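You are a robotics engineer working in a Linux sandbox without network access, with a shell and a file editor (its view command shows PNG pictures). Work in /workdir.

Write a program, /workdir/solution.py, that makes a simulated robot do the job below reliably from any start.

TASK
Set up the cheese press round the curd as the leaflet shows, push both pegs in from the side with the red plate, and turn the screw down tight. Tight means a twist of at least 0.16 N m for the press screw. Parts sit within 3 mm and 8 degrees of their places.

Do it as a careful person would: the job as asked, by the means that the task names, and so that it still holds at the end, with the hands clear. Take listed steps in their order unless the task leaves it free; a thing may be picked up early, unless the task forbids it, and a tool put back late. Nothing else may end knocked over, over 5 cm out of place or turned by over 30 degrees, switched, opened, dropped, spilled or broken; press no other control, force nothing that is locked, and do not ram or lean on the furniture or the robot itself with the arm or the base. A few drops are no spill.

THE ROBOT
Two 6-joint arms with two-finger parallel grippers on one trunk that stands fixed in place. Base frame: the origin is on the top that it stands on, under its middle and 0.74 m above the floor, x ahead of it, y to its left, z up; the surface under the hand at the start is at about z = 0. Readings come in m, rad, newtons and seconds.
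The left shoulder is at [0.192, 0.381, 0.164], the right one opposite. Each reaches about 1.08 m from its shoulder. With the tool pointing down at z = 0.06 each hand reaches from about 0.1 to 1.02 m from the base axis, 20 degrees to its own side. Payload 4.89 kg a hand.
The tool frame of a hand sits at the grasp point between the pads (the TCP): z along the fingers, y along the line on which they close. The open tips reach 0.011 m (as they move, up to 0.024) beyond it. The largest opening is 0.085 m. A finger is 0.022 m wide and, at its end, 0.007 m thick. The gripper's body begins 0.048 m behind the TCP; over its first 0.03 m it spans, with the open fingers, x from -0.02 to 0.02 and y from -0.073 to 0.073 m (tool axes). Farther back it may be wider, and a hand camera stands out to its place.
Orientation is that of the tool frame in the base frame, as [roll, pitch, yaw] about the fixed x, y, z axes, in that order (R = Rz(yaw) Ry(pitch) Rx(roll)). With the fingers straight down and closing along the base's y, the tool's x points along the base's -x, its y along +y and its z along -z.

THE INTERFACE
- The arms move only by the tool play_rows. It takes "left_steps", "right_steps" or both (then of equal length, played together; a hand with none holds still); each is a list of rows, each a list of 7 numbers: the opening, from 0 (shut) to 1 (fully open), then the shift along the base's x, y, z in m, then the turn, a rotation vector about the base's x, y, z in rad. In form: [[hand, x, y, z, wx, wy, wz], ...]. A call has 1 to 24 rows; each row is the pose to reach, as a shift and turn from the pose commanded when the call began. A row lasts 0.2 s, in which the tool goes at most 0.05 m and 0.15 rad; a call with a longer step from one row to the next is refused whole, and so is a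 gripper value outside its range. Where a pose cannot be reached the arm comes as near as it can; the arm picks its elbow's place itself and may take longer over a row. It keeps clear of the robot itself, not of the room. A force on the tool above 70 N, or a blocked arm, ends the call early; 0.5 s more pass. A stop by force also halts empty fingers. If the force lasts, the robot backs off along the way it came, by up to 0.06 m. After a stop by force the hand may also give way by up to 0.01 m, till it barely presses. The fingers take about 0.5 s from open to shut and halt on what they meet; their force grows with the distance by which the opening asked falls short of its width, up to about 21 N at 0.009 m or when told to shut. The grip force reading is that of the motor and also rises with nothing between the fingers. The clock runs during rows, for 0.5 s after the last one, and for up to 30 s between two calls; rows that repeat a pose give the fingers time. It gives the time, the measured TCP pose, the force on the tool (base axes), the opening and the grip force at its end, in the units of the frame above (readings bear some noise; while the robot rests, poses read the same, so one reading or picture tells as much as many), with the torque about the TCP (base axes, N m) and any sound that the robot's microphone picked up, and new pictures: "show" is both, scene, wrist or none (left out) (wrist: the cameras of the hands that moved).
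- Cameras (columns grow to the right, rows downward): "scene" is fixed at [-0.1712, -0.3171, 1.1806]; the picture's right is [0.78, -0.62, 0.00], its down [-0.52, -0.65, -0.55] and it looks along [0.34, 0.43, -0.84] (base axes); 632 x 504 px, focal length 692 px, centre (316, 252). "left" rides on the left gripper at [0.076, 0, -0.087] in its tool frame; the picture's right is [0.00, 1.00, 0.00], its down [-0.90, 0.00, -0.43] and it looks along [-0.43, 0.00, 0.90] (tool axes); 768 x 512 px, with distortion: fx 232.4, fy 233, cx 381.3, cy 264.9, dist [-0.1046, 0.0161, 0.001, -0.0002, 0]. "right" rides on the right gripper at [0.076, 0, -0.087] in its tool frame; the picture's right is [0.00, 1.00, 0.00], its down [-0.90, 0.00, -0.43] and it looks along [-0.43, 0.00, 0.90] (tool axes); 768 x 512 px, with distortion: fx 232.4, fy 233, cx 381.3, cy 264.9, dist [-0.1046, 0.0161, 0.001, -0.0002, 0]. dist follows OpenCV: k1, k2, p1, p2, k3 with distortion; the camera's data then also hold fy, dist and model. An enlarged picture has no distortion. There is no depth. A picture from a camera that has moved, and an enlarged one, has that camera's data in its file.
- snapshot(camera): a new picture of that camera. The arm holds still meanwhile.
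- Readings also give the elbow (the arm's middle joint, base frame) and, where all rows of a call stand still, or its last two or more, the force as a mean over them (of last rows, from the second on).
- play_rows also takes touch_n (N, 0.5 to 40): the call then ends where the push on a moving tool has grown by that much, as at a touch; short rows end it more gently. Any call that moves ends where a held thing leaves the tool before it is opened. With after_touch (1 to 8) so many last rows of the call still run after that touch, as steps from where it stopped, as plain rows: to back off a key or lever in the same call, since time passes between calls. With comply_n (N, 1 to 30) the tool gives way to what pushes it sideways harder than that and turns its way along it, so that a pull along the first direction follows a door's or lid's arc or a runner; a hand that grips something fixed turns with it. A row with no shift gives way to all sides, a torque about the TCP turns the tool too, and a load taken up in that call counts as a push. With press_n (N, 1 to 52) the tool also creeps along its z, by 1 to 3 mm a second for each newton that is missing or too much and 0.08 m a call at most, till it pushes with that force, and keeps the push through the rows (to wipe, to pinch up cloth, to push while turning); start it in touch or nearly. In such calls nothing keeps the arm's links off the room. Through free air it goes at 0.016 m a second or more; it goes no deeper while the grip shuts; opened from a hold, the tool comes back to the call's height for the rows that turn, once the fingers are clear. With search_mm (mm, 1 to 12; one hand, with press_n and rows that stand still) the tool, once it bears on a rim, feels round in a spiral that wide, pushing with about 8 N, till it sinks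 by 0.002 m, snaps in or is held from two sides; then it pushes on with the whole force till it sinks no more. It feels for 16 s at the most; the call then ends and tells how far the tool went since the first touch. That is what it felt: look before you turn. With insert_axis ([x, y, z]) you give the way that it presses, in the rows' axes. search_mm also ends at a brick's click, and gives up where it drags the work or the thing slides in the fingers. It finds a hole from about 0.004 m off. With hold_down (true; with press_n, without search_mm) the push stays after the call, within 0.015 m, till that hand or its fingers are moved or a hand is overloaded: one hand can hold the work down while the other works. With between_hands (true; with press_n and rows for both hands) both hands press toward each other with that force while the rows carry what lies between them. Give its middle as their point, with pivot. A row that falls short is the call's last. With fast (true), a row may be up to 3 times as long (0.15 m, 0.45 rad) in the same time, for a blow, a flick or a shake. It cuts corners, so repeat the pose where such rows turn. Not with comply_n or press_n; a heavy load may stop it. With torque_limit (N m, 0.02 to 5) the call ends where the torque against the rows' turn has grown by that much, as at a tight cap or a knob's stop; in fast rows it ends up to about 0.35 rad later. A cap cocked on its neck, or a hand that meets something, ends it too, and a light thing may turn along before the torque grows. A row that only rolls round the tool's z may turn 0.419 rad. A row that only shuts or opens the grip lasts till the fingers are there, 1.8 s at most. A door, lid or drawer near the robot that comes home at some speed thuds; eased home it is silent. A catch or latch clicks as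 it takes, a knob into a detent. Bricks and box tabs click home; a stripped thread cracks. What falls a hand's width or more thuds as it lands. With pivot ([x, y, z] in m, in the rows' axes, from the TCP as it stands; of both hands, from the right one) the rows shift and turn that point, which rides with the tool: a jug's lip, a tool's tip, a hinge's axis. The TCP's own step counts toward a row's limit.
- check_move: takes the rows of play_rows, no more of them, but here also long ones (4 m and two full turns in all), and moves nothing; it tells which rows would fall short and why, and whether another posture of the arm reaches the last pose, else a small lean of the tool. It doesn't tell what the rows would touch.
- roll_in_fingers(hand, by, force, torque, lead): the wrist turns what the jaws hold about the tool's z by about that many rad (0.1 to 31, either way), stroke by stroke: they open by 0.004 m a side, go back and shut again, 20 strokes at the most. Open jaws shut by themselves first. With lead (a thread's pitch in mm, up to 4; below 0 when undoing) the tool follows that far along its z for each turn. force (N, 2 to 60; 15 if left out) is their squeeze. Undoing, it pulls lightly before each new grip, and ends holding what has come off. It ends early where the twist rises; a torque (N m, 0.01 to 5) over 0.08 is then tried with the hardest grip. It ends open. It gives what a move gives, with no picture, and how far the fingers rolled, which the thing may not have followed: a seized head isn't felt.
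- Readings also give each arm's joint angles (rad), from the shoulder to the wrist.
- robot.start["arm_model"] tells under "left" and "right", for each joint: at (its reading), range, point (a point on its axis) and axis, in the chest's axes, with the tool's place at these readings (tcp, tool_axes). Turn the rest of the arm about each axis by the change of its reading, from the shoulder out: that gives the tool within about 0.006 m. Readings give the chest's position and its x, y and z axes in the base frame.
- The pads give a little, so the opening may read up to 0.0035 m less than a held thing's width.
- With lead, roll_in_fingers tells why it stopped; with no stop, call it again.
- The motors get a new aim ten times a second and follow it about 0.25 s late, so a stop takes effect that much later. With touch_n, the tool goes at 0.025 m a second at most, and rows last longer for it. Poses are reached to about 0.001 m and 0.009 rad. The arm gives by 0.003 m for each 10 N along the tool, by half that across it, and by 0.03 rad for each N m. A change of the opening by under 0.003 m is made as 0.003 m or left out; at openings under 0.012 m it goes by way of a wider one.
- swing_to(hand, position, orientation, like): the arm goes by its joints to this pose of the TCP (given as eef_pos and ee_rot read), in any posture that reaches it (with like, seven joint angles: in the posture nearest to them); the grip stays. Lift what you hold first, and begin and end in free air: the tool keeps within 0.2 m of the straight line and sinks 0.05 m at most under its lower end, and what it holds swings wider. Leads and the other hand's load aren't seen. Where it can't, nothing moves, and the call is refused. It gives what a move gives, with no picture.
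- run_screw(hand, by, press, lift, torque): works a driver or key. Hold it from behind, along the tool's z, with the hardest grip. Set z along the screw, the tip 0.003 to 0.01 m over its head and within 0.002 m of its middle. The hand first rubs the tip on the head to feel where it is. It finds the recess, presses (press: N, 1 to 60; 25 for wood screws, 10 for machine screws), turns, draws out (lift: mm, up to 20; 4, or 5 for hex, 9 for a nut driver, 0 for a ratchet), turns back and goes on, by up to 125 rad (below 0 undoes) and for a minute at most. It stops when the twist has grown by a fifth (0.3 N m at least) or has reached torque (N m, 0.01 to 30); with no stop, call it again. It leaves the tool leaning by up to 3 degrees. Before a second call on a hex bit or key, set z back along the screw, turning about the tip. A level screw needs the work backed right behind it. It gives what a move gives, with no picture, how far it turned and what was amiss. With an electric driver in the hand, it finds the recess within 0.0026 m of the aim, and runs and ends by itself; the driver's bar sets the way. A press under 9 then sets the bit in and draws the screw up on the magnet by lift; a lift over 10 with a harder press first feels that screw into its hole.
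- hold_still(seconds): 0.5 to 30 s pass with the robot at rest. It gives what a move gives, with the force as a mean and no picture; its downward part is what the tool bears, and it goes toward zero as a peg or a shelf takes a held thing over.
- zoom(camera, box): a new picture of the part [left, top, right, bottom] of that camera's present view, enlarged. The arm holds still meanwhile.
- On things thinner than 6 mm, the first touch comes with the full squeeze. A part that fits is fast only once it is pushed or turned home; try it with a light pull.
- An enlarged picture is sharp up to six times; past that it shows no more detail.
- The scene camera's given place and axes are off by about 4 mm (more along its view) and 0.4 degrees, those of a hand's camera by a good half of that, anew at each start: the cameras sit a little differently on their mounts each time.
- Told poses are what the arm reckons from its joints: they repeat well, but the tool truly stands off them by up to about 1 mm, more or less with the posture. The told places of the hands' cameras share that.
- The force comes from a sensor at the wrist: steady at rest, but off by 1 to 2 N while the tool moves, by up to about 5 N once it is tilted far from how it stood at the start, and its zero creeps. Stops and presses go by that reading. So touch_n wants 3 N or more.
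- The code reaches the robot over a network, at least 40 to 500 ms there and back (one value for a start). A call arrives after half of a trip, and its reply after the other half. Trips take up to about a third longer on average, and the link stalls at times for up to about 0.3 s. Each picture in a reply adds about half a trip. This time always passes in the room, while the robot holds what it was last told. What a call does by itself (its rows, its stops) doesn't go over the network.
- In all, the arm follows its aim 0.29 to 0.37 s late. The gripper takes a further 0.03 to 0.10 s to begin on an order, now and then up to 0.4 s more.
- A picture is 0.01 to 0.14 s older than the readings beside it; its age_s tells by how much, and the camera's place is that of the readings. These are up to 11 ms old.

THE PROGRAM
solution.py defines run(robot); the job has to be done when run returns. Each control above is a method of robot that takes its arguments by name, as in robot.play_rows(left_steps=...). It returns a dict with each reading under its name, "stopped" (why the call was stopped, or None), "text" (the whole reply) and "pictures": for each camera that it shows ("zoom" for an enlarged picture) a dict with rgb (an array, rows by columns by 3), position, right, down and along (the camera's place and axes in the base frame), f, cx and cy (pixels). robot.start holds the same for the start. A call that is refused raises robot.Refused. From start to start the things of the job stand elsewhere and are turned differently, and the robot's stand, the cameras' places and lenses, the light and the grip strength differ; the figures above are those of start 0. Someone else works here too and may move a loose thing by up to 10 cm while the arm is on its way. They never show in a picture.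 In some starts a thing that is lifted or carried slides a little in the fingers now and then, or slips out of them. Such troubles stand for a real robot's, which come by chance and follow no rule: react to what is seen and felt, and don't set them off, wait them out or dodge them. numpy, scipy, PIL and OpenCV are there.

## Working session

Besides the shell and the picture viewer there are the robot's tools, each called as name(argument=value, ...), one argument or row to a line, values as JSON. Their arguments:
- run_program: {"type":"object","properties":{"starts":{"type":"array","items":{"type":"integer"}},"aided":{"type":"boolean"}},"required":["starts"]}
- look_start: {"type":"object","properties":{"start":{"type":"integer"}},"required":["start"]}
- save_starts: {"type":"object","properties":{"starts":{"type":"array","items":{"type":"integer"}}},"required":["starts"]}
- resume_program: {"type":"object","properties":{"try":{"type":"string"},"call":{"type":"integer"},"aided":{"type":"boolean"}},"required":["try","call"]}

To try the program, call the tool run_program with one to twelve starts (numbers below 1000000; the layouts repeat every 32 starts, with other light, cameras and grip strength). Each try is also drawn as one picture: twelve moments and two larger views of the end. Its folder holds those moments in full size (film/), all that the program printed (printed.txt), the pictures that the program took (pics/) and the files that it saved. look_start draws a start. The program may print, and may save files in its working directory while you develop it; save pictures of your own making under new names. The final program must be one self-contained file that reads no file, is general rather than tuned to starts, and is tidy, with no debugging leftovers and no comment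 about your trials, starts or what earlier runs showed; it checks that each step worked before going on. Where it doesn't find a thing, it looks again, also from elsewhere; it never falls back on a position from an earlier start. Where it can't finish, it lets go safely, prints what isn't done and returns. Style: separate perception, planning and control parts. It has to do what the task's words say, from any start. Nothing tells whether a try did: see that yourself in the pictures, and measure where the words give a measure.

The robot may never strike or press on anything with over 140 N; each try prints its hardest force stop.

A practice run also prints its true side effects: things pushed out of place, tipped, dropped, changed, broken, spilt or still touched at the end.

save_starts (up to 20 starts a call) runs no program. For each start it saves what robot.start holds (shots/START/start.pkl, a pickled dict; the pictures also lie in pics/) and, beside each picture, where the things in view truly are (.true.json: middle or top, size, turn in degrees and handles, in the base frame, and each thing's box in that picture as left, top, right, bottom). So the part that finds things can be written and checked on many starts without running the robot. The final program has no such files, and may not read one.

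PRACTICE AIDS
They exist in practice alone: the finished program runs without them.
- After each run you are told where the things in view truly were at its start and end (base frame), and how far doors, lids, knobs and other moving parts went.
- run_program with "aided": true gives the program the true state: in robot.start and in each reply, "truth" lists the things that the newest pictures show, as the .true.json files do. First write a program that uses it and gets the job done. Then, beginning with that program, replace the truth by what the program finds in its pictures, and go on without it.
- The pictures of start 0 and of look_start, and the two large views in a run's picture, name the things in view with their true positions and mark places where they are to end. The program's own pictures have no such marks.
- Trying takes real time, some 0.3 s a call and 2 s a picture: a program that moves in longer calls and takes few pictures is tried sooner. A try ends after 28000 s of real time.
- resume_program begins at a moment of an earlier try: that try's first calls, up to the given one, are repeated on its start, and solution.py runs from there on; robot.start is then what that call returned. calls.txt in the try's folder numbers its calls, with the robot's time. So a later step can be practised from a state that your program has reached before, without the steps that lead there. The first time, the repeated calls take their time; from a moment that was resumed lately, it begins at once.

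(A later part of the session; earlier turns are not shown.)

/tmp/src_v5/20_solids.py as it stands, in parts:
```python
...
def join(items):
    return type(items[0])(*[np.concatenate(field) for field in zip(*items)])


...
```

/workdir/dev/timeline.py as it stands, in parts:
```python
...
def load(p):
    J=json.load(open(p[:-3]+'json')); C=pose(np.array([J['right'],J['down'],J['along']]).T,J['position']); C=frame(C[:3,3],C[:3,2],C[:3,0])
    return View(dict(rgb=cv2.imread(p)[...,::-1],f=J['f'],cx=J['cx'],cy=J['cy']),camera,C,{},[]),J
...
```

```bash
cd /workdir && cat > /tmp/offs.py <<'E'
import pickle,glob,sys,numpy as np
N={'whey dish':.048,'drainer':.049,'round curd':.063,'mould hoop':.071,'follower':.097,'pressure block':.115}
for d in sorted(glob.glob('runs/0[3-6]*/looks.pkl')):
    if int(d[5:8])<38: continue
    L=[]
    with open(d,'rb') as f:
        while True:
            try: L.append(pickle.load(f))
            except Exception: break
    cur={}; pre=None
    for l in L:
        for t in l['truth']:
            cur[t['name']]=np.array(t['centre'])
        if 'cheese press base' not in cur: continue
        b=cur['cheese press base']
        ins={k:(k in cur and abs(cur[k][2]-z)<.003 and np.linalg.norm((cur[k]-b)[:2])<.01) for k,z in N.items()}
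        if ins['round curd'] and 'mould hoop' in cur and np.linalg.norm((cur['mould hoop']-b)[:2])>.03:
            pre=[(cur[k]-b)[:2]*1000 for k in ('drainer','round curd')]
        if all(ins.values()) and pre is not None:
            o={k:(cur[k]-b)[:2]*1000 for k in N}
            print(d[5:-10].ljust(14),'pre dr %.1f curd %.1f c-d %.1f |'%(np.linalg.norm(pre[0]),np.linalg.norm(pre[1]),np.linalg.norm(pre[1]-pre[0])),' '.join('%.1f'%np.linalg.norm(v) for v in o.values()),'| c-h %.1f'%np.linalg.norm(o['round curd']-o['mould hoop']))
            break
E
python /tmp/offs.py
```

```text
038_start32    pre dr 0.0 curd 0.0 c-d 0.0 | 0.0 1.0 0.0 1.4 1.4 1.4 | c-h 1.4
038_start33    pre dr 1.4 curd 1.4 c-d 0.0 | 1.4 1.4 1.4 1.0 1.0 2.2 | c-h 1.0
038_start35    pre dr 1.4 curd 1.0 c-d 1.0 | 1.0 1.4 1.0 1.0 2.2 2.2 | c-h 0.0
038_start39    pre dr 1.4 curd 2.2 c-d 1.0 | 1.0 2.2 2.2 2.2 2.8 2.8 | c-h 1.4
038_start40    pre dr 1.0 curd 1.4 c-d 1.0 | 1.0 1.4 1.4 1.0 1.0 0.0 | c-h 1.0
038_start43    pre dr 1.0 curd 1.0 c-d 0.0 | 1.0 1.0 1.0 1.0 1.0 1.0 | c-h 1.4
038_start46    pre dr 1.0 curd 2.0 c-d 1.0 | 1.0 1.0 2.0 1.0 1.0 0.0 | c-h 1.0
038_start48    pre dr 0.0 curd 1.4 c-d 1.4 | 0.0 1.0 1.4 1.4 1.0 1.0 | c-h 0.0
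039_start64    pre dr 1.0 curd 1.4 c-d 1.0 | 0.0 1.0 2.2 0.0 0.0 0.0 | c-h 2.2
039_start66    pre dr 1.0 curd 1.0 c-d 0.0 | 0.0 1.0 1.0 1.0 1.0 1.0 | c-h 0.0
039_start71    pre dr 0.0 curd 1.0 c-d 1.0 | 0.0 0.0 1.0 0.0 0.0 0.0 | c-h 1.0
039_start78    pre dr 0.0 curd 1.0 c-d 1.0 | 0.0 0.0 1.0 0.0 1.0 1.0 | c-h 1.0
040_start100   pre dr 1.0 curd 1.4 c-d 1.0 | 1.4 1.4 1.4 1.4 1.0 1.0 | c-h 0.0
040_start101   pre dr 1.0 curd 0.0 c-d 1.0 | 1.0 1.0 0.0 1.0 0.0 0.0 | c-h 1.0
040_start104   pre dr 1.4 curd 1.4 c-d 0.0 | 1.0 1.4 1.4 2.2 1.4 1.4 | c-h 1.0
040_start107   pre dr 0.0 curd 1.0 c-d 1.0 | 0.0 0.0 1.0 1.0 1.4 2.2 | c-h 1.4
040_start108   pre dr 1.0 curd 0.0 c-d 1.0 | 1.4 1.0 1.0 1.0 1.4 2.2 | c-h 0.0
040_start96    pre dr 1.4 curd 1.0 c-d 1.0 | 1.0 1.0 1.0 1.0 1.0 1.0 | c-h 0.0
040_start97    pre dr 1.0 curd 1.0 c-d 0.0 | 1.0 0.0 0.0 1.4 1.0 1.0 | c-h 1.4
040_start99    pre dr 1.0 curd 1.0 c-d 0.0 | 0.0 1.0 2.0 2.0 2.0 3.0 | c-h 0.0
041_start102   pre dr 1.4 curd 1.0 c-d 1.0 | 1.4 1.4 0.0 0.0 1.0 1.0 | c-h 0.0
041_start105   pre dr 1.0 curd 1.4 c-d 1.0 | 1.0 1.0 0.0 0.0 0.0 1.0 | c-h 0.0
041_start106   pre dr 1.4 curd 1.0 c-d 1.0 | 1.4 1.4 1.0 1.0 2.2 2.2 | c-h 1.4
041_start109   pre dr 1.0 curd 1.0 c-d 1.4 | 0.0 1.0 0.0 0.0 0.0 1.0 | c-h 0.0
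041_start112   pre dr 0.0 curd 0.0 c-d 0.0 | 0.0 0.0 0.0 0.0 0.0 0.0 | c-h 0.0
041_start114   pre dr 1.4 curd 1.4 c-d 0.0 | 0.0 1.4 1.4 1.0 0.0 0.0 | c-h 1.0
041_start98    pre dr 0.0 curd 1.4 c-d 1.4 | 0.0 0.0 1.0 0.0 0.0 1.4 | c-h 1.0
052_start52    pre dr 4.0 curd 2.0 c-d 2.0 | 0.0 0.0 1.0 0.0 0.0 1.0 | c-h 1.0
052_start53    pre dr 1.0 curd 1.0 c-d 0.0 | 0.0 1.0 1.0 0.0 1.0 1.0 | c-h 1.0
052_start54    pre dr 1.0 curd 1.0 c-d 0.0 | 1.4 1.0 1.0 1.0 1.0 0.0 | c-h 0.0
052_start55    pre dr 3.2 curd 4.5 c-d 1.4 | 1.4 1.0 1.0 1.0 1.4 2.0 | c-h 1.4
052_start57    pre dr 1.0 curd 1.0 c-d 0.0 | 1.4 1.0 1.0 1.0 1.0 1.4 | c-h 0.0
052_start99    pre dr 0.0 curd 0.0 c-d 0.0 | 0.0 0.0 0.0 1.0 1.0 1.4 | c-h 1.0
056_start201   pre dr 1.4 curd 1.0 c-d 1.0 | 1.0 1.0 1.0 1.0 0.0 0.0 | c-h 1.4
056_start205   pre dr 1.0 curd 0.0 c-d 1.0 | 0.0 1.0 1.0 0.0 0.0 1.0 | c-h 1.0
058_start0     pre dr 0.0 curd 0.0 c-d 0.0 | 0.0 0.0 0.0 0.0 1.0 1.0 | c-h 0.0
058_start14    pre dr 0.0 curd 0.0 c-d 0.0 | 1.0 0.0 0.0 0.0 0.0 0.0 | c-h 0.0
058_start18    pre dr 1.0 curd 0.0 c-d 1.0 | 0.0 1.4 1.0 0.0 0.0 0.0 | c-h 1.0
058_start24    pre dr 1.0 curd 1.0 c-d 0.0 | 0.0 0.0 1.0 0.0 1.0 1.0 | c-h 1.0
058_start27    pre dr 1.0 curd 0.0 c-d 1.0 | 1.0 1.0 1.4 0.0 1.0 1.0 | c-h 1.4
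058_start4     pre dr 0.0 curd 1.0 c-d 1.0 | 1.4 0.0 1.0 1.0 1.0 1.0 | c-h 1.4
058_start8     pre dr 1.0 curd 0.0 c-d 1.0 | 1.4 1.0 0.0 0.0 0.0 0.0 | c-h 0.0
063_start1     pre dr 1.4 curd 0.0 c-d 1.4 | 1.4 1.4 1.0 1.4 1.4 1.0 | c-h 1.0
063_start14    pre dr 0.0 curd 0.0 c-d 0.0 | 0.0 0.0 0.0 1.0 1.0 1.0 | c-h 1.0
063_start17    pre dr 1.0 curd 1.4 c-d 1.0 | 1.4 1.0 1.0 0.0 1.0 1.4 | c-h 1.0
063_start21    pre dr 1.0 curd 0.0 c-d 1.0 | 1.0 1.0 1.0 0.0 0.0 0.0 | c-h 1.0
063_start29    pre dr 1.0 curd 1.0 c-d 0.0 | 0.0 1.0 0.0 1.0 1.0 1.0 | c-h 1.0
063_start6     pre dr 1.0 curd 1.0 c-d 1.4 | 1.0 1.0 1.0 0.0 0.0 0.0 | c-h 1.0
063_start9     pre dr 1.4 curd 1.0 c-d 1.0 | 1.0 1.4 1.4 0.0 0.0 0.0 | c-h 1.4
065_start210   pre dr 1.0 curd 1.0 c-d 0.0 | 1.0 1.0 1.0 1.0 1.4 1.0 | c-h 1.4
065_start219   pre dr 1.0 curd 1.4 c-d 1.0 | 1.0 1.4 1.4 1.0 1.0 0.0 | c-h 1.0
066_start242   pre dr 1.0 curd 1.0 c-d 1.4 | 0.0 1.0 0.0 0.0 0.0 0.0 | c-h 0.0
066_start274   pre dr 0.0 curd 0.0 c-d 0.0 | 0.0 0.0 0.0 0.0 0.0 0.0 | c-h 0.0
066_start306   pre dr 0.0 curd 0.0 c-d 0.0 | 0.0 0.0 0.0 1.0 1.0 1.0 | c-h 1.0
066_start338   pre dr 1.4 curd 1.0 c-d 1.0 | 1.0 1.4 1.0 1.4 1.0 0.0 | c-h 1.0
```

run_program(
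  starts=[375,376,377,378,379,380,381,382],
)

```text
start 375: the program ran to its end; ended at 2170 s after 404 calls; force stops 0; side effects: none; picture: runs/070_start375/film.png
truly, at the start (base frame, m): cheese press base middle [0.384, -0.051, 0.021], turned -88.0 degrees; press post middle [0.149, -0.105, 0.096], turned 64.0 degrees; locking peg middle [0.33, -0.439, 0.006], turned 139.0 degrees; press post middle [0.538, -0.357, 0.015], turned 84.0 degrees; locking peg middle [0.19, -0.511, 0.006], turned 85.0 degrees; whey dish middle [0.134, 0.041, 0.012], turned -112.0 degrees; drainer middle [0.212, 0.392, 0.009], turned -96.0 degrees; round curd middle [0.532, 0.226, 0.018], turned -31.0 degrees; mould hoop middle [0.31, 0.166, 0.026], turned 64.0 degrees; follower middle [0.172, -0.373, 0.017], turned 22.0 degrees; pressure block middle [0.265, -0.304, 0.013], turned -83.0 degrees; cross beam middle [0.249, -0.022, 0.015], turned -91.0 degrees; press screw middle [0.428, -0.427, 0.016], turned -113.0 degrees; leaflet middle [0.58, -0.077, 0.133], turned -89.0 degrees; gingerbread man middle [0.46, -0.495, 0.045], turned -90.0 degrees; door gable middle [0.475, -0.625, 0.059], turned -90.0 degrees
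truly, at the end (base frame, m): cheese press base middle [0.384, -0.051, 0.021], turned -88.0 degrees; press post middle [0.386, -0.139, 0.107], turned 92.0 degrees; locking peg middle [0.33, -0.439, 0.006], turned 139.0 degrees; press post middle [0.503, 0.365, 0.015], turned -3.0 degrees; locking peg middle [0.19, -0.511, 0.006], turned 85.0 degrees; whey dish middle [0.384, -0.052, 0.048], turned -110.0 degrees; drainer middle [0.385, -0.051, 0.049], turned -153.0 degrees; round curd middle [0.385, -0.051, 0.063], turned -60.0 degrees; mould hoop middle [0.384, -0.051, 0.071], turned 34.0 degrees; follower middle [0.385, -0.051, 0.097], turned 68.0 degrees; pressure block middle [0.384, -0.051, 0.115], turned -51.0 degrees; cross beam middle [0.249, -0.022, 0.015], turned -91.0 degrees; press screw middle [0.428, -0.427, 0.016], turned -113.0 degrees; curd saucer middle [0.41, 0.285, 0.004], turned -90.0 degrees
truly, parts that move: hall door turns from 0 (shut) to 100 (open) degrees: 69 at the start, 69 to 69 on the way, 69 at the end; hall door handle turns from 0 (shut) to 40 (open) degrees: -0 at the start, -0 to -0 on the way, -0 at the end
trouble: the post had to be pushed out of a corner
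trouble: the right arm found no free route
trouble: the right arm found no free route
trouble: the right arm found no free route
trouble: the right arm found no free route
trouble: the right arm found no free route
trouble: the right arm found no free route
trouble: the right arm found no free route
trouble: the right arm found no free route
trouble: the post had to be pushed out of a corner
trouble: the right arm found no free route
trouble: the right arm found no free route
trouble: the right arm found no free route
trouble: the right arm found no free route
trouble: the right arm found no free route
trouble: the right arm found no free route
trouble: the right arm found no free route
trouble: the right arm found no free route
trouble: the right arm found no free route
trouble: the post had to be pushed out of a corner
trouble: the right arm found no free route
trouble: the right arm found no free route
trouble: the right arm found no free route
trouble: the right arm found no free route
trouble: the right arm found no free route
trouble: the right arm found no free route
trouble: the right arm found no free route
trouble: the right arm found no free route
trouble: the post had to be pushed out of a corner
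trouble: the right arm found no free route
trouble: the right arm found no free route
trouble: the right arm found no free route
trouble: the right arm found no free route
trouble: the right arm found no free route
trouble: the right arm found no free route
trouble: the right arm found no free route
trouble: the right arm found no free route
trouble: the right arm found no free route
trouble: the right arm found no free route
trouble: the right arm found no free route
trouble: no way was found to take the post where it lay
trouble: the right arm found no free route
trouble: the right arm found no free route
trouble: the right arm found no free route
trouble: the right arm found no free route
trouble: the right arm found no free route
trouble: the right arm found no free route
trouble: the right arm found no free route
giving up: the right arm found no free route
not done: the post is not fitted; the beam is not fitted; the peg is not fitted; the peg is not fitted; the screw is not fitted; the screw is not tight

start 376: the program ran to its end; ended at 1135 s after 518 calls; force stops 0; side effects: none; picture: runs/070_start376/film.png
truly, at the start (base frame, m): cheese press base middle [0.373, 0.198, 0.021], turned -95.0 degrees; press post middle [0.356, -0.15, 0.096], turned -36.0 degrees; locking peg middle [0.322, -0.065, 0.006], turned -128.0 degrees; press post middle [0.342, 0.034, 0.096], turned -131.0 degrees; locking peg middle [0.118, -0.128, 0.006], turned -9.0 degrees; whey dish middle [0.255, 0.408, 0.012], turned 79.0 degrees; drainer middle [0.306, 0.696, 0.009], turned 164.0 degrees; round curd middle [0.56, 0.535, 0.018], turned 60.0 degrees; mould hoop middle [0.498, 0.42, 0.026], turned 102.0 degrees; follower middle [0.186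, -0.016, 0.017], turned 162.0 degrees; pressure block middle [0.1, 0.283, 0.013], turned 120.0 degrees; cross beam middle [0.23, 0.173, 0.015], turned -82.0 degrees; press screw middle [0.546, -0.172, 0.016], turned 106.0 degrees; leaflet middle [0.601, 0.129, 0.133], turned -92.0 degrees; post holder middle [0.445, -0.04, 0.017], turned -90.0 degrees; curd saucer middle [0.41, 0.535, 0.004], turned -90.0 degrees
truly, at the end (base frame, m): cheese press base middle [0.374, 0.198, 0.021], turned -95.0 degrees; press post middle [0.382, 0.286, 0.107], turned 84.0 degrees; locking peg middle [0.361, 0.111, 0.182], turned -96.0 degrees; press post middle [0.365, 0.11, 0.107], turned 84.0 degrees; locking peg middle [0.378, 0.286, 0.182], turned -96.0 degrees; whey dish middle [0.374, 0.198, 0.048], turned -32.0 degrees; drainer middle [0.374, 0.199, 0.049], turned 84.0 degrees; round curd middle [0.374, 0.198, 0.063], turned 23.0 degrees; mould hoop middle [0.374, 0.198, 0.071], turned 63.0 degrees; follower middle [0.374, 0.197, 0.097], turned -158.0 degrees; pressure block middle [0.374, 0.197, 0.115], turned 145.0 degrees; cross beam middle [0.374, 0.198, 0.169], turned -96.0 degrees; press screw middle [0.374, 0.198, 0.173], turned 114.0 degrees; garden board middle [0.38, -0.615, 0.011], turned -90.0 degrees; leaflet middle [0.619, -0.615, 0.133], turned -90.0 degrees; curd saucer middle [0.41, 0.535, 0.004], turned -90.0 degrees
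the press is set up, pegged and tight

start 377: the program ran to its end; ended at 1109 s after 513 calls; force stops 0; side effects: none; picture: runs/070_start377/film.png
truly, at the start (base frame, m): cheese press base middle [0.345, 0.102, 0.021], turned -89.0 degrees; press post middle [0.289, -0.136, 0.096], turned 165.0 degrees; locking peg middle [0.312, -0.062, 0.006], turned 117.0 degrees; press post middle [0.347, -0.124, 0.096], turned 125.0 degrees; locking peg middle [0.194, -0.319, 0.006], turned 168.0 degrees; whey dish middle [0.181, 0.275, 0.012], turned 20.0 degrees; drainer middle [0.222, 0.451, 0.009], turned 82.0 degrees; round curd middle [0.369, 0.536, 0.018], turned -164.0 degrees; mould hoop middle [0.415, 0.329, 0.026], turned 1.0 degrees; follower middle [0.572, -0.145, 0.017], turned -133.0 degrees; pressure block middle [0.061, -0.128, 0.013], turned 9.0 degrees; cross beam middle [0.222, 0.05, 0.015], turned -86.0 degrees; press screw middle [0.368, -0.233, 0.016], turned -156.0 degrees; leaflet middle [0.612, 0.155, 0.133], turned -90.0 degrees; post holder middle [0.445, -0.14, 0.017], turned -90.0 degrees; gingerbread man middle [0.46, -0.345, 0.045], turned -90.0 degrees
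truly, at the end (base frame, m): cheese press base middle [0.345, 0.102, 0.021], turned -89.0 degrees; press post middle [0.344, 0.189, 0.107], turned 91.0 degrees; locking peg middle [0.34, 0.189, 0.182], turned -87.0 degrees; press post middle [0.346, 0.013, 0.107], turned 91.0 degrees; locking peg middle [0.342, 0.013, 0.182], turned -88.0 degrees; whey dish middle [0.344, 0.101, 0.048], turned 6.0 degrees; drainer middle [0.346, 0.101, 0.049], turned -53.0 degrees; round curd middle [0.345, 0.101, 0.063], turned 121.0 degrees; mould hoop middle [0.345, 0.101, 0.071], turned -13.0 degrees; follower middle [0.344, 0.101, 0.097], turned -102.0 degrees; pressure block middle [0.344, 0.1, 0.115], turned -5.0 degrees; cross beam middle [0.345, 0.101, 0.169], turned -89.0 degrees; press screw middle [0.345, 0.101, 0.173], turned -155.0 degrees; garden board middle [0.38, -0.715, 0.011], turned -90.0 degrees; leaflet middle [0.618, -0.715, 0.133], turned -90.0 degrees; sugar stick middle [0.224, -0.715, 0.015], turned 0.0 degrees
the press is set up, pegged and tight

start 378: the program ran to its end; ended at 1094 s after 530 calls; force stops 0; side effects: none; picture: runs/070_start378/film.png
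truly, at the start (base frame, m): cheese press base middle [0.34, 0.04, 0.021], turned -88.0 degrees; press post middle [0.101, 0.073, 0.096], turned -115.0 degrees; locking peg middle [0.185, -0.107, 0.006], turned -125.0 degrees; press post middle [0.278, -0.154, 0.096], turned -69.0 degrees; locking peg middle [0.134, -0.292, 0.006], turned 140.0 degrees; whey dish middle [0.104, 0.223, 0.012], turned -76.0 degrees; drainer middle [0.241, 0.383, 0.009], turned 134.0 degrees; round curd middle [0.358, 0.502, 0.018], turned 148.0 degrees; mould hoop middle [0.438, 0.218, 0.026], turned -173.0 degrees; follower middle [0.143, 0.007, 0.017], turned -177.0 degrees; pressure block middle [0.466, -0.014, 0.013], turned -117.0 degrees; cross beam middle [0.231, 0.047, 0.015], turned -91.0 degrees; press screw middle [0.597, -0.272, 0.016], turned -55.0 degrees; post holder middle [0.445, -0.19, 0.017], turned -90.0 degrees; leaflet middle [0.619, 0.105, 0.133], turned -90.0 degrees; gingerbread man middle [0.46, -0.395, 0.045], turned -90.0 degrees
truly, at the end (base frame, m): cheese press base middle [0.34, 0.04, 0.021], turned -88.0 degrees; press post middle [0.336, 0.127, 0.107], turned -88.0 degrees; locking peg middle [0.332, 0.127, 0.182], turned -86.0 degrees; press post middle [0.343, -0.048, 0.107], turned -88.0 degrees; locking peg middle [0.34, -0.049, 0.182], turned -88.0 degrees; whey dish middle [0.34, 0.039, 0.048], turned -104.0 degrees; drainer middle [0.34, 0.039, 0.049], turned -73.0 degrees; round curd middle [0.339, 0.039, 0.063], turned 74.0 degrees; mould hoop middle [0.339, 0.039, 0.071], turned 159.0 degrees; follower middle [0.34, 0.04, 0.097], turned 170.0 degrees; pressure block middle [0.34, 0.039, 0.115], turned -100.0 degrees; cross beam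 middle [0.34, 0.039, 0.169], turned -88.0 degrees; press screw middle [0.34, 0.039, 0.173], turned 143.0 degrees; garden board middle [0.38, -0.765, 0.011], turned -90.0 degrees; leaflet middle [0.618, -0.765, 0.133], turned -90.0 degrees; door gable middle [0.475, -0.525, 0.059], turned -90.0 degrees
the press is set up, pegged and tight

start 379: the program ran to its end; ended at 1371 s after 559 calls; force stops 0; side effects: none; picture: runs/070_start379/film.png
truly, at the start (base frame, m): cheese press base middle [0.337, 0.319, 0.021], turned -91.0 degrees; press post middle [0.53, -0.058, 0.096], turned -80.0 degrees; locking peg middle [0.351, 0.131, 0.006], turned -127.0 degrees; press post middle [0.43, -0.015, 0.096], turned -114.0 degrees; locking peg middle [0.328, 0.022, 0.006], turned 97.0 degrees; whey dish middle [0.209, 0.592, 0.012], turned -95.0 degrees; drainer middle [0.161, 0.751, 0.009], turned -61.0 degrees; round curd middle [0.534, 0.702, 0.018], turned -170.0 degrees; mould hoop middle [0.406, 0.507, 0.026], turned 54.0 degrees; follower middle [0.244, 0.12, 0.017], turned 62.0 degrees; pressure block middle [0.143, 0.067, 0.013], turned 84.0 degrees; cross beam middle [0.203, 0.301, 0.015], turned -96.0 degrees; press screw middle [0.415, 0.084, 0.044], turned -93.0 degrees; post holder middle [0.457, 0.111, 0.017], turned -90.0 degrees; leaflet middle [0.628, 0.28, 0.133], turned -90.0 degrees; curd saucer middle [0.41, 0.635, 0.004], turned -90.0 degrees
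truly, at the end (base frame, m): cheese press base middle [0.337, 0.32, 0.021], turned -91.0 degrees; press post middle [0.335, 0.231, 0.107], turned -92.0 degrees; locking peg middle [0.336, 0.408, 0.182], turned -92.0 degrees; press post middle [0.34, 0.408, 0.107], turned 89.0 degrees; locking peg middle [0.331, 0.232, 0.182], turned -92.0 degrees; whey dish middle [0.338, 0.32, 0.048], turned -172.0 degrees; drainer middle [0.338, 0.32, 0.049], turned -153.0 degrees; round curd middle [0.338, 0.32, 0.063], turned 158.0 degrees; mould hoop middle [0.337, 0.32, 0.071], turned 23.0 degrees; follower middle [0.337, 0.32, 0.097], turned 105.0 degrees; pressure block middle [0.337, 0.32, 0.115], turned 143.0 degrees; cross beam middle [0.338, 0.319, 0.169], turned -91.0 degrees; press screw middle [0.338, 0.319, 0.173], turned -53.0 degrees; curd saucer middle [0.41, 0.635, 0.004], turned -90.0 degrees; garden board middle [0.38, -0.515, 0.011], turned -90.0 degrees; leaflet middle [0.619, -0.515, 0.133], turned -90.0 degrees
trouble: the left arm found no free route
trouble: the left arm found no free route
the press is set up, pegged and tight

start 380: the program ran to its end; ended at 1053 s after 514 calls; force stops 0; side effects: none; picture: runs/070_start380/film.png
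truly, at the start (base frame, m): cheese press base middle [0.358, 0.037, 0.021], turned -99.0 degrees; press post middle [0.492, -0.034, 0.096], turned -88.0 degrees; locking peg middle [0.527, -0.277, 0.006], turned 170.0 degrees; press post middle [0.594, -0.341, 0.096], turned 177.0 degrees; locking peg middle [0.402, -0.363, 0.006], turned 109.0 degrees; whey dish middle [0.203, 0.3, 0.012], turned -29.0 degrees; drainer middle [0.305, 0.468, 0.009], turned -18.0 degrees; round curd middle [0.545, 0.404, 0.018], turned -132.0 degrees; mould hoop middle [0.423, 0.23, 0.026], turned -107.0 degrees; follower middle [0.142, -0.203, 0.017], turned 121.0 degrees; pressure block middle [0.177, -0.113, 0.013], turned -46.0 degrees; cross beam middle [0.172, 0.059, 0.015], turned 103.0 degrees; press screw middle [0.37, -0.279, 0.016], turned -167.0 degrees; leaflet middle [0.624, 0.075, 0.133], turned -89.0 degrees; post holder middle [0.445, -0.24, 0.017], turned -90.0 degrees; gingerbread man middle [0.46, -0.445, 0.045], turned -90.0 degrees
truly, at the end (base frame, m): cheese press base middle [0.359, 0.038, 0.021], turned -99.0 degrees; press post middle [0.372, 0.125, 0.107], turned -99.0 degrees; locking peg middle [0.341, -0.049, 0.182], turned -99.0 degrees; press post middle [0.345, -0.049, 0.107], turned -99.0 degrees; locking peg middle [0.369, 0.125, 0.182], turned -99.0 degrees; whey dish middle [0.359, 0.038, 0.048], turned -38.0 degrees; drainer middle [0.359, 0.038, 0.049], turned -102.0 degrees; round curd middle [0.358, 0.038, 0.063], turned 174.0 degrees; mould hoop middle [0.358, 0.038, 0.071], turned -130.0 degrees; follower middle [0.358, 0.038, 0.097], turned 157.0 degrees; pressure block middle [0.358, 0.038, 0.115], turned -24.0 degrees; cross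 beam middle [0.359, 0.037, 0.169], turned 81.0 degrees; press screw middle [0.359, 0.037, 0.173], turned 148.0 degrees; door gable middle [0.475, -0.575, 0.059], turned -90.0 degrees; side wall middle [0.375, -0.575, 0.038], turned -90.0 degrees; leaflet middle [0.618, -0.815, 0.133], turned -90.0 degrees
the press is set up, pegged and tight

start 381: the program ran to its end; ended at 1243 s after 538 calls; force stops 0; side effects: none; picture: runs/070_start381/film.png
truly, at the start (base frame, m): cheese press base middle [0.355, 0.015, 0.021], turned -90.0 degrees; press post middle [0.088, -0.106, 0.096], turned 39.0 degrees; locking peg middle [0.648, -0.226, 0.006], turned 19.0 degrees; press post middle [0.333, -0.172, 0.015], turned 59.0 degrees; locking peg middle [0.366, -0.148, 0.006], turned 74.0 degrees; whey dish middle [0.269, 0.223, 0.012], turned -92.0 degrees; drainer middle [0.098, 0.253, 0.009], turned -150.0 degrees; round curd middle [0.327, 0.413, 0.018], turned -158.0 degrees; mould hoop middle [0.396, 0.217, 0.026], turned -117.0 degrees; follower middle [0.233, -0.159, 0.017], turned 130.0 degrees; pressure block middle [0.465, -0.012, 0.013], turned -48.0 degrees; cross beam middle [0.181, 0.047, 0.015], turned -133.0 degrees; press screw middle [0.468, -0.353, 0.016], turned -70.0 degrees; gingerbread man middle [0.46, -0.445, 0.045], turned -90.0 degrees; leaflet middle [0.619, 0.055, 0.133], turned -90.0 degrees; yellow lollipop middle [0.355, -0.457, 0.037], turned -90.0 degrees
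truly, at the end (base frame, m): cheese press base middle [0.355, 0.015, 0.021], turned -90.0 degrees; press post middle [0.355, -0.073, 0.107], turned 90.0 degrees; locking peg middle [0.351, -0.073, 0.182], turned -89.0 degrees; press post middle [0.355, 0.103, 0.107], turned 90.0 degrees; locking peg middle [0.352, 0.103, 0.182], turned -90.0 degrees; whey dish middle [0.355, 0.015, 0.048], turned -106.0 degrees; drainer middle [0.355, 0.015, 0.049], turned 120.0 degrees; round curd middle [0.355, 0.014, 0.063], turned 141.0 degrees; mould hoop middle [0.355, 0.014, 0.071], turned -146.0 degrees; follower middle [0.355, 0.014, 0.097], turned 145.0 degrees; pressure block middle [0.355, 0.015, 0.115], turned -33.0 degrees; cross beam middle [0.355, 0.015, 0.169], turned -90.0 degrees; press screw middle [0.355, 0.015, 0.173], turned -130.0 degrees; door gable middle [0.475, -0.575, 0.059], turned -90.0 degrees; side wall middle [0.375, -0.575, 0.038], turned -90.0 degrees; garden board middle [0.38, -0.815, 0.011], turned -90.0 degrees
the press is set up, pegged and tight

start 382: the program ran to its end; ended at 1296 s after 545 calls; force stops 0; side effects: none; picture: runs/070_start382/film.png
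truly, at the start (base frame, m): cheese press base middle [0.362, -0.055, 0.021], turned 161.0 degrees; press post middle [0.214, -0.215, 0.096], turned -11.0 degrees; locking peg middle [0.189, -0.369, 0.006], turned 94.0 degrees; press post middle [0.189, -0.124, 0.096], turned 49.0 degrees; locking peg middle [0.123, -0.545, 0.006], turned 155.0 degrees; whey dish middle [0.267, 0.139, 0.012], turned -97.0 degrees; drainer middle [0.167, 0.276, 0.009], turned 100.0 degrees; round curd middle [0.544, 0.221, 0.018], turned -156.0 degrees; mould hoop middle [0.419, 0.117, 0.026], turned -68.0 degrees; follower middle [0.307, -0.233, 0.017], turned -122.0 degrees; pressure block middle [0.194, -0.468, 0.013], turned -91.0 degrees; cross beam middle [0.133, -0.093, 0.015], turned 91.0 degrees; press screw middle [0.444, -0.456, 0.016], turned -74.0 degrees; sugar stick middle [0.224, -0.915, 0.015], turned 0.0 degrees; roof panel middle [0.275, -0.675, 0.013], turned -4.0 degrees; side wall middle [0.375, -0.675, 0.038], turned -90.0 degrees
truly, at the end (base frame, m): cheese press base middle [0.362, -0.055, 0.021], turned 161.0 degrees; press post middle [0.446, -0.083, 0.107], turned -19.0 degrees; locking peg middle [0.281, -0.023, 0.182], turned 161.0 degrees; press post middle [0.279, -0.026, 0.107], turned -19.0 degrees; locking peg middle [0.448, -0.079, 0.182], turned 162.0 degrees; whey dish middle [0.363, -0.055, 0.048], turned -101.0 degrees; drainer middle [0.362, -0.055, 0.049], turned 81.0 degrees; round curd middle [0.362, -0.054, 0.063], turned 172.0 degrees; mould hoop middle [0.362, -0.055, 0.071], turned -86.0 degrees; follower middle [0.363, -0.055, 0.097], turned -97.0 degrees; pressure block middle [0.363, -0.055, 0.115], turned -20.0 degrees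; cross beam middle [0.363, -0.055, 0.169], turned -19.0 degrees; press screw middle [0.363, -0.055, 0.173], turned -147.0 degrees; door gable middle [0.475, -0.675, 0.059], turned -90.0 degrees; side wall middle [0.375, -0.675, 0.038], turned -90.0 degrees; yellow lollipop middle [0.355, -0.557, 0.037], turned -90.0 degrees
truly, parts that move: hall door turns from 0 (shut) to 100 (open) degrees: 69 at the start, 69 to 69 on the way, 69 at the end
the press is set up, pegged and tight
```

View /workdir/runs/070_start375/film.png

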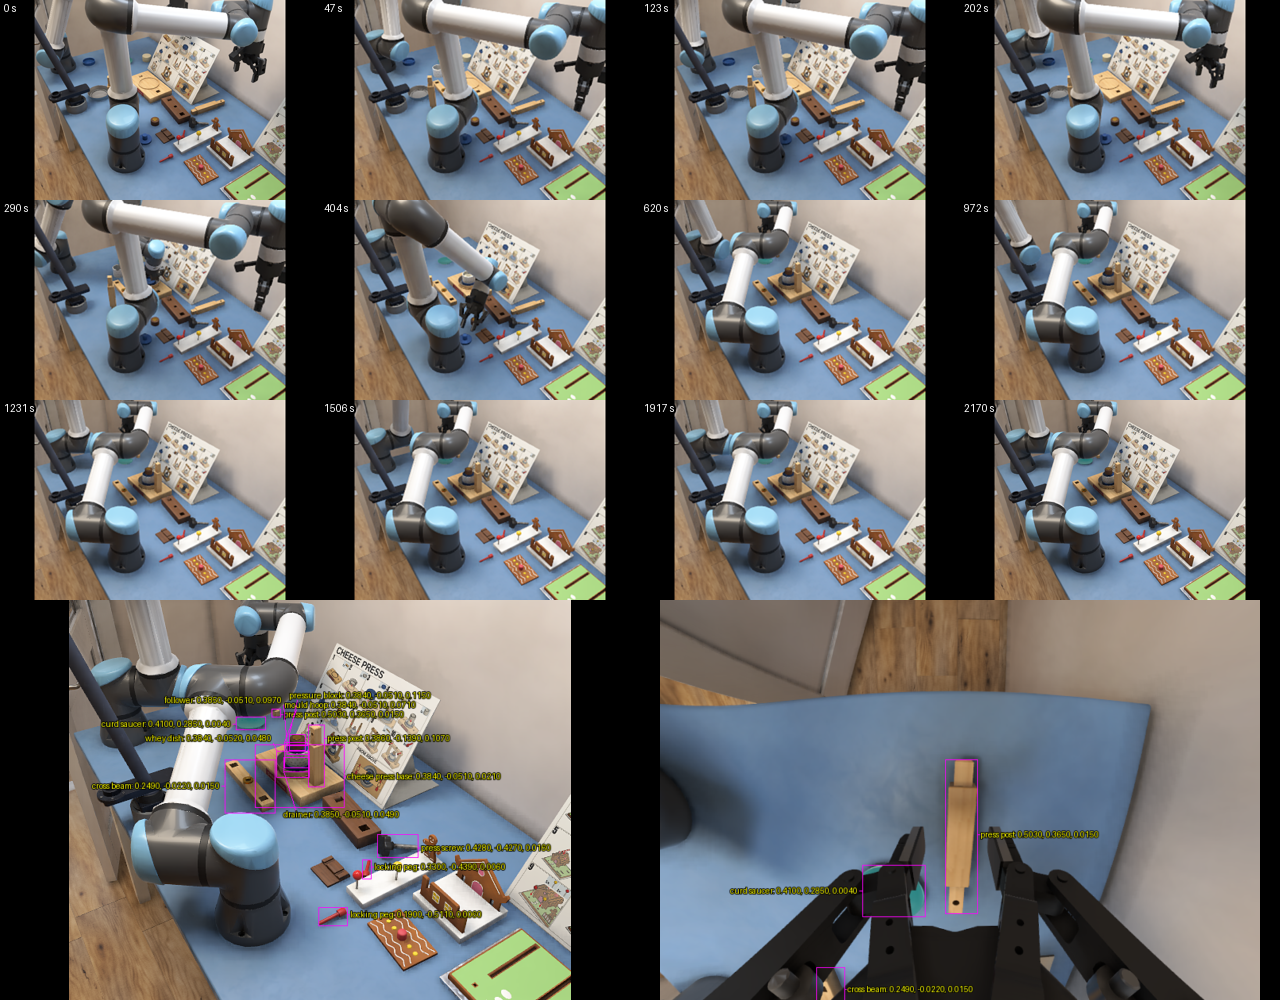

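```bash
cd /workdir; cat dev/plain.py; cat src/52_routes.py; wc -l runs/070_start375/calls.txt; sed -n 255,404p runs/070_start375/calls.txt | cut -c1-110 | awk 'NR%1==0' | head -150
```

```text
# views of a plain run's pictures, with the state of a spied run of the same start: plain_view(R, dir, n, 'right')
exec(open('/workdir/dev/replay.py').read())
def plain_view(R, d, n, name, gap=0.0):
    rig=R.rig; arm=next(a for a in rig.arms if a.name==name)
    J=json.load(open(f'/workdir/runs/{d}/pics/{n}_zoom.json'))
    C=pose(np.array([J['right'],J['down'],J['along']]).T,J['position']); C=frame(C[:3,3],C[:3,2],C[:3,0])
    T=C@inverse(CAMERA_MOUNT); q=arm.kinematics.solve(T)
    put(arm,T,q,gap)
    v=arm.view(dict(rgb=cv2.imread(f'/workdir/runs/{d}/pics/{n}_zoom.png')[...,::-1],f=J['f'],cx=J['cx'],cy=J['cy'])); v.tints; return v
def put(arm,T,q,gap=0.0):
    st=arm.rig.state; name=arm.name
    j=np.array(st[f'{name}_joint angles'],float); j[Kinematics.JOINTS]=np.ravel(q)
    st.update({f'{name}_joint angles':j,f'{name}_eef_pos':T[:3,3],f'{name}_ee_rot':Rotation.from_matrix(T[:3,:3]).as_euler('xyz'),f'{name}_finger_gap':gap}); arm.aim=T
def parked(arm):
    q=arm.parking(); put(arm,arm.kinematics.forward(q),q)
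def show(S):
    for t in S.parts+S.bystanders: print(f'  {t.kind:9s}',None if t.T is None else (np.round(t.middle,3),np.round(t.T[:3,2],2)),t.fitted)
def own_rig(R):
    st=pickle.load(open(R.cks[0],'rb'))['state']; r=FakeRobot(0); r.start={**r.start,**st}; R.rig=Rig(r); return R
# ======================================================================================
# Planning: clearance and routes
# ======================================================================================

Load = namedtuple("Load", "thing T")

# With less room than this, a pose or route is a last resort.
SCANT = 0.003


def within_berth(free, berth):
    """The room beside a part of the robot; all the berth counts as scant room, for the arm may well be let in there."""
    over, band = free - LEAST_BERTH + SCANT, berth - LEAST_BERTH + SCANT
    return over - np.clip(over, 0, band) * (1 - SCANT / band)


@lru_cache(None)
def load_spheres(kind):
    points = BODIES[kind].skin(7 * MM)[0]
    points = points[np.linspace(0, len(points) - 1, min(len(points), 140)).astype(int)]
    return np.column_stack([points, np.zeros(len(points)), np.full(len(points), 0.5 * MM)])


class Mover:
    """One arm with a given opening and load, checked against the scene."""

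    LINK_SPHERES = (4, 12, 4, 12, 5, 4, 4)
    LINK_MARGINS = np.repeat([0.004, 0.01, 0.012, 0.012, 0.012, 0.012, 0.012], LINK_SPHERES)

    # Forearm and wrist keep this much further from things other than the robot.
    LINK_BULK = np.repeat([0, 0, 0, 0.014, 0.006, 0.006, 0], LINK_SPHERES)

    def __init__(self, scene, kinematics, gap, load=None, ignore=(), others=()):
        self.scene, self.kinematics, self.others = scene, kinematics, list(others)
        self.ignore = set(ignore) | ({load.thing} if load else set())
        self.hand = hand_spheres(round(gap / MM))
        self.robot_spheres = sum(self.LINK_SPHERES) + len(self.hand)
        if load:
            carried = load_spheres(load.thing.kind)
            self.hand = np.vstack([self.hand, np.column_stack([apply(load.T, carried[:, :3]), carried[:, 3:]])])

    def spheres(self, q):
        """Centres (pose, sphere, 3), radii and margins of the spheres that stand for arm, hand and load."""
        centres, radii = [], []
        for (start, end, radius), n in zip(arm_capsules(self.kinematics, q), self.LINK_SPHERES):
            centres.append(start[:, None] + np.linspace(0, 1, n)[:, None] * (end - start)[:, None])
            radii += [radius] * n
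        tool = self.kinematics.chain(q)["tool"]
        centres.append(np.einsum("nij,sj->nsi", tool[:, :3, :3], self.hand[:, :3]) + tool[:, None, :3, 3])
        return (np.concatenate(centres, 1), np.append(radii, self.hand[:, 3]),
                np.append(self.LINK_MARGINS, self.hand[:, 4]))

    def room(self, q, floor=1.0):
        """For rows of joint angles: the room left beyond the margins; that over the table counts `floor` times."""
        q = np.atleast_2d(q)
        room = np.full(len(q), -1.0)
        usable = ~np.isnan(q).any(1)
        if not usable.any():
            return room
        centres, radii, margins = self.spheres(q[usable])
        needed = radii + margins
        kept = needed + np.append(self.LINK_BULK, np.zeros(len(self.hand)))
        free = self.scene.distance(centres, kept + 0.03, self.ignore) - kept
        free = np.minimum(free, floor * (centres[..., 2] - needed))
        links = np.cumsum(self.LINK_SPHERES)
        robot = np.arange(len(radii)) < self.robot_spheres

        def beside(spheres, gaps, berth):
            free[:, spheres] = np.minimum(free[:, spheres], within_berth(
                gaps - needed[spheres], np.where(robot[spheres], berth, LEAST_BERTH)))

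        for capsule in self.scene.stand + self.others:
            spheres = slice(0 if capsule in self.others else links[2], None)
            beside(spheres, capsule.depth(centres[:, spheres]), capsule.berth)
        upper_arm, lower_arm = slice(0, links[1]), np.r_[links[2] + 3:links[3]:2, links[3]:links[4]]
        from_wrist, hand = slice(links[4], None), links[6] + np.flatnonzero(self.hand[:, :2].any(1))
        for outer, inner in ((from_wrist, upper_arm), (hand, lower_arm)):
            apart = np.linalg.norm(centres[:, outer, None] - centres[:, None, inner], axis=-1)
            beside(outer, (apart - radii[inner]).min(2), OWN_BERTH)
        room[usable] = free.min(1)
        return room

    def room_on(self, lines, leeway=0.0):
        """The least room on each line of tool poses; negative also where a joint would have to jump."""
        q = self.kinematics.solve(lines.reshape(-1, 4, 4)).reshape(*lines.shape[:2], 6)
        room = np.where(np.abs(np.diff(q, axis=1, prepend=q[:, :1])).max((1, 2)) < 0.5, 1.0, -1.0)
        for steps in (q[:, :1], q[:, 1:]):
            live = room >= 0
            if live.any() and steps.shape[1]:
                found = self.room(steps[live].reshape(-1, 6), 8).reshape(live.sum(), -1)
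                room[live] = np.minimum(room[live], found.min(1) + leeway)
        return room

    def route(self, start, goal, spare=(0.02, 0.009, SCANT, 0.0), thorough=True):
        """Legs (arrays of joint angles) that lead from one posture to another, low and with room to spare."""
        k = self.kinematics
        end_room = self.room([start, goal])

        def clear(legs, wanted):
            q = np.vstack(legs)
            if np.isnan(q).any():
                return False
            tool = k.chain(q)["tool"][:, :3, 3]
            limit = np.full(len(q), wanted)
            for end, room in zip((0, -1), end_room):
                away = np.linalg.norm(tool - tool[end], axis=1) + 0.1 * np.abs(q - q[end]).max(1)
                limit = np.minimum(limit, min(room, 0.004) - MM + 0.2 * np.maximum(away - 0.03, 0))
            return all((self.room(q[s]) >= limit[s]).all() for s in (slice(3, None, 6), slice(None)))

        def raised(c, high, far=None):
            c = c.copy()
            c[2] = max(c[2], high)
            c[1] = min(c[1] if far is None else far, np.sqrt(max(0.79 ** 2 - c[2] ** 2, 0)))
            return c

        def candidates(a, b):
            heights = min(a[2], b[2]) + np.array([0.04, 0.08, 0.12, 0.16, 0.2, 0.25, 0.3, 0.36])
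            for high in heights:
                yield [a, raised(a, high), raised(b, high), b]
            for high, far in itertools.product(heights[1::2], (0.35, 0.5, 0.22)):
                yield [a, raised(a, high), raised(a, high, far), raised(b, high, far), raised(b, high), b]
            rng = np.random.default_rng(0)
            for _ in range(40 * thorough):
                via = raised(a + rng.uniform(-0.2, 1.2, 6) * (b - a), rng.uniform(0.25, 0.5), rng.uniform(0.2, 0.6))
                yield [a, raised(a, a[2] + rng.uniform(0, 0.25)), via, raised(b, b[2] + rng.uniform(0, 0.25)), b]

        ends = k.to_polar(start), k.to_polar(goal)
        exits = [self.clear_above(end) for end in ends]
        for wanted in spare:
            for corners in itertools.chain([ends], candidates(*exits)):
                corners = [ends[0], *corners, ends[1]]
                legs = [k.sweep(c, d) for c, d in zip(corners, corners[1:]) if np.abs(c - d).max() > 1e-4]
                if not legs or clear(legs, wanted):
                    return legs
        return None

    def clear_above(self, polar):
        """A polar posture itself if the hand can rise from it, or else the nearest one beside it from which it can."""
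        steps = [np.zeros(6)] + [size * np.array([pan, far, 0, 0, 0, 0]) for size in (0.04, 0.08, 0.14)
                                 for pan, far in ((0, 1), (0, -1), (2, 0), (-2, 0), (1.5, 1), (-1.5, 1), (1.5, -1), (-1.5, -1))]
        least = min(self.room(self.kinematics.from_polar(polar[None]))[0], 0.004) - MM
        for step in steps:
            rise = np.array([0, 0, np.clip(0.35 - polar[2], 0, 0.16), 0, 0, 0])
            way = np.vstack([np.linspace(polar, polar + step, 6), np.linspace(polar + step, polar + step + rise, 7)])
            if self.room(self.kinematics.from_polar(way)).min() >= least:
                return polar + step
        return polar
404 runs/070_start375/calls.txt
255 546.5 s play_rows
256 546.6 s zoom
257 547.0 s zoom
258 548.6 s play_rows
259 548.8 s zoom
260 549.1 s zoom
261 550.6 s play_rows
262 552.5 s play_rows
263 554.3 s play_rows
264 556.4 s play_rows
265 558.3 s play_rows
266 558.5 s zoom
267 578.3 s play_rows
268 581.2 s play_rows
269 581.4 s zoom
270 583.3 s play_rows
271 583.5 s zoom
272 584.9 s play_rows
273 587.8 s play_rows
274 592.6 s play_rows
275 595.5 s play_rows
276 602.2 s play_rows
277 605.6 s play_rows
278 605.8 s zoom
279 609.5 s play_rows
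280 609.7 s zoom
281 614.3 s play_rows
282 614.4 s zoom
283 619.8 s play_rows
284 620.0 s zoom
285 647.6 s play_rows
286 649.1 s play_rows
287 677.1 s play_rows
288 708.8 s play_rows
289 710.3 s play_rows
290 739.8 s play_rows
291 741.3 s play_rows
292 773.5 s play_rows
293 775.0 s play_rows
294 806.5 s play_rows
295 838.7 s play_rows
296 840.2 s play_rows
297 872.4 s play_rows
298 873.9 s play_rows
299 889.4 s play_rows
300 893.2 s play_rows
301 893.4 s zoom
302 895.2 s play_rows
303 895.4 s zoom
304 896.9 s play_rows
305 899.8 s play_rows
306 901.6 s play_rows
307 904.5 s play_rows
308 906.9 s play_rows
309 913.1 s play_rows
310 915.3 s play_rows
311 915.5 s zoom
312 919.6 s play_rows
313 919.8 s zoom
314 928.6 s play_rows
315 934.3 s play_rows
316 935.9 s play_rows
317 936.1 s zoom
318 971.9 s play_rows
319 976.9 s play_rows
320 978.4 s play_rows
321 1009.0 s play_rows
322 1038.4 s play_rows
323 1039.9 s play_rows
324 1067.3 s play_rows
325 1068.7 s play_rows
326 1101.0 s play_rows
327 1102.5 s play_rows
328 1134.0 s play_rows
329 1165.4 s play_rows
330 1196.9 s play_rows
331 1213.3 s play_rows
332 1215.0 s play_rows
333 1230.8 s play_rows
334 1233.6 s play_rows
335 1233.8 s zoom
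336 1240.1 s play_rows
337 1242.9 s play_rows
338 1243.1 s zoom
339 1247.2 s play_rows
340 1247.4 s zoom
341 1252.9 s play_rows
342 1253.1 s zoom
343 1288.9 s play_rows
344 1289.9 s play_rows
345 1291.8 s play_rows
346 1320.2 s play_rows
347 1350.2 s play_rows
348 1377.5 s play_rows
349 1409.7 s play_rows
350 1411.2 s play_rows
351 1442.7 s play_rows
352 1474.1 s play_rows
353 1505.6 s play_rows
354 1537.1 s play_rows
355 1540.5 s play_rows
356 1540.7 s zoom
357 1542.5 s play_rows
358 1542.7 s zoom
359 1544.2 s play_rows
360 1547.0 s play_rows
361 1548.9 s play_rows
362 1551.7 s play_rows
363 1557.9 s play_rows
364 1559.8 s play_rows
365 1560.0 s zoom
366 1563.8 s play_rows
367 1564.0 s zoom
368 1572.6 s play_rows
369 1578.2 s play_rows
370 1578.4 s zoom
371 1614.2 s play_rows
372 1619.0 s play_rows
373 1620.5 s play_rows
374 1652.0 s play_rows
375 1683.4 s play_rows
376 1712.2 s play_rows
377 1744.4 s play_rows
378 1745.9 s play_rows
379 1777.3 s play_rows
380 1808.8 s play_rows
381 1840.3 s play_rows
382 1857.4 s play_rows
383 1859.1 s play_rows
384 1876.4 s play_rows
385 1893.5 s play_rows
386 1917.1 s play_rows
387 1917.3 s zoom
388 1921.3 s play_rows
389 1921.5 s zoom
390 1930.0 s play_rows
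391 1935.7 s play_rows
392 1937.3 s play_rows
393 1937.5 s zoom
394 1973.3 s play_rows
395 1978.2 s play_rows
396 1980.0 s play_rows
397 2011.5 s play_rows
398 2043.0 s play_rows
399 2071.1 s play_rows
400 2103.4 s play_rows
401 2104.8 s play_rows
402 2136.3 s play_rows
403 2168.6 s play_rows
404 2170.1 s play_rows
```

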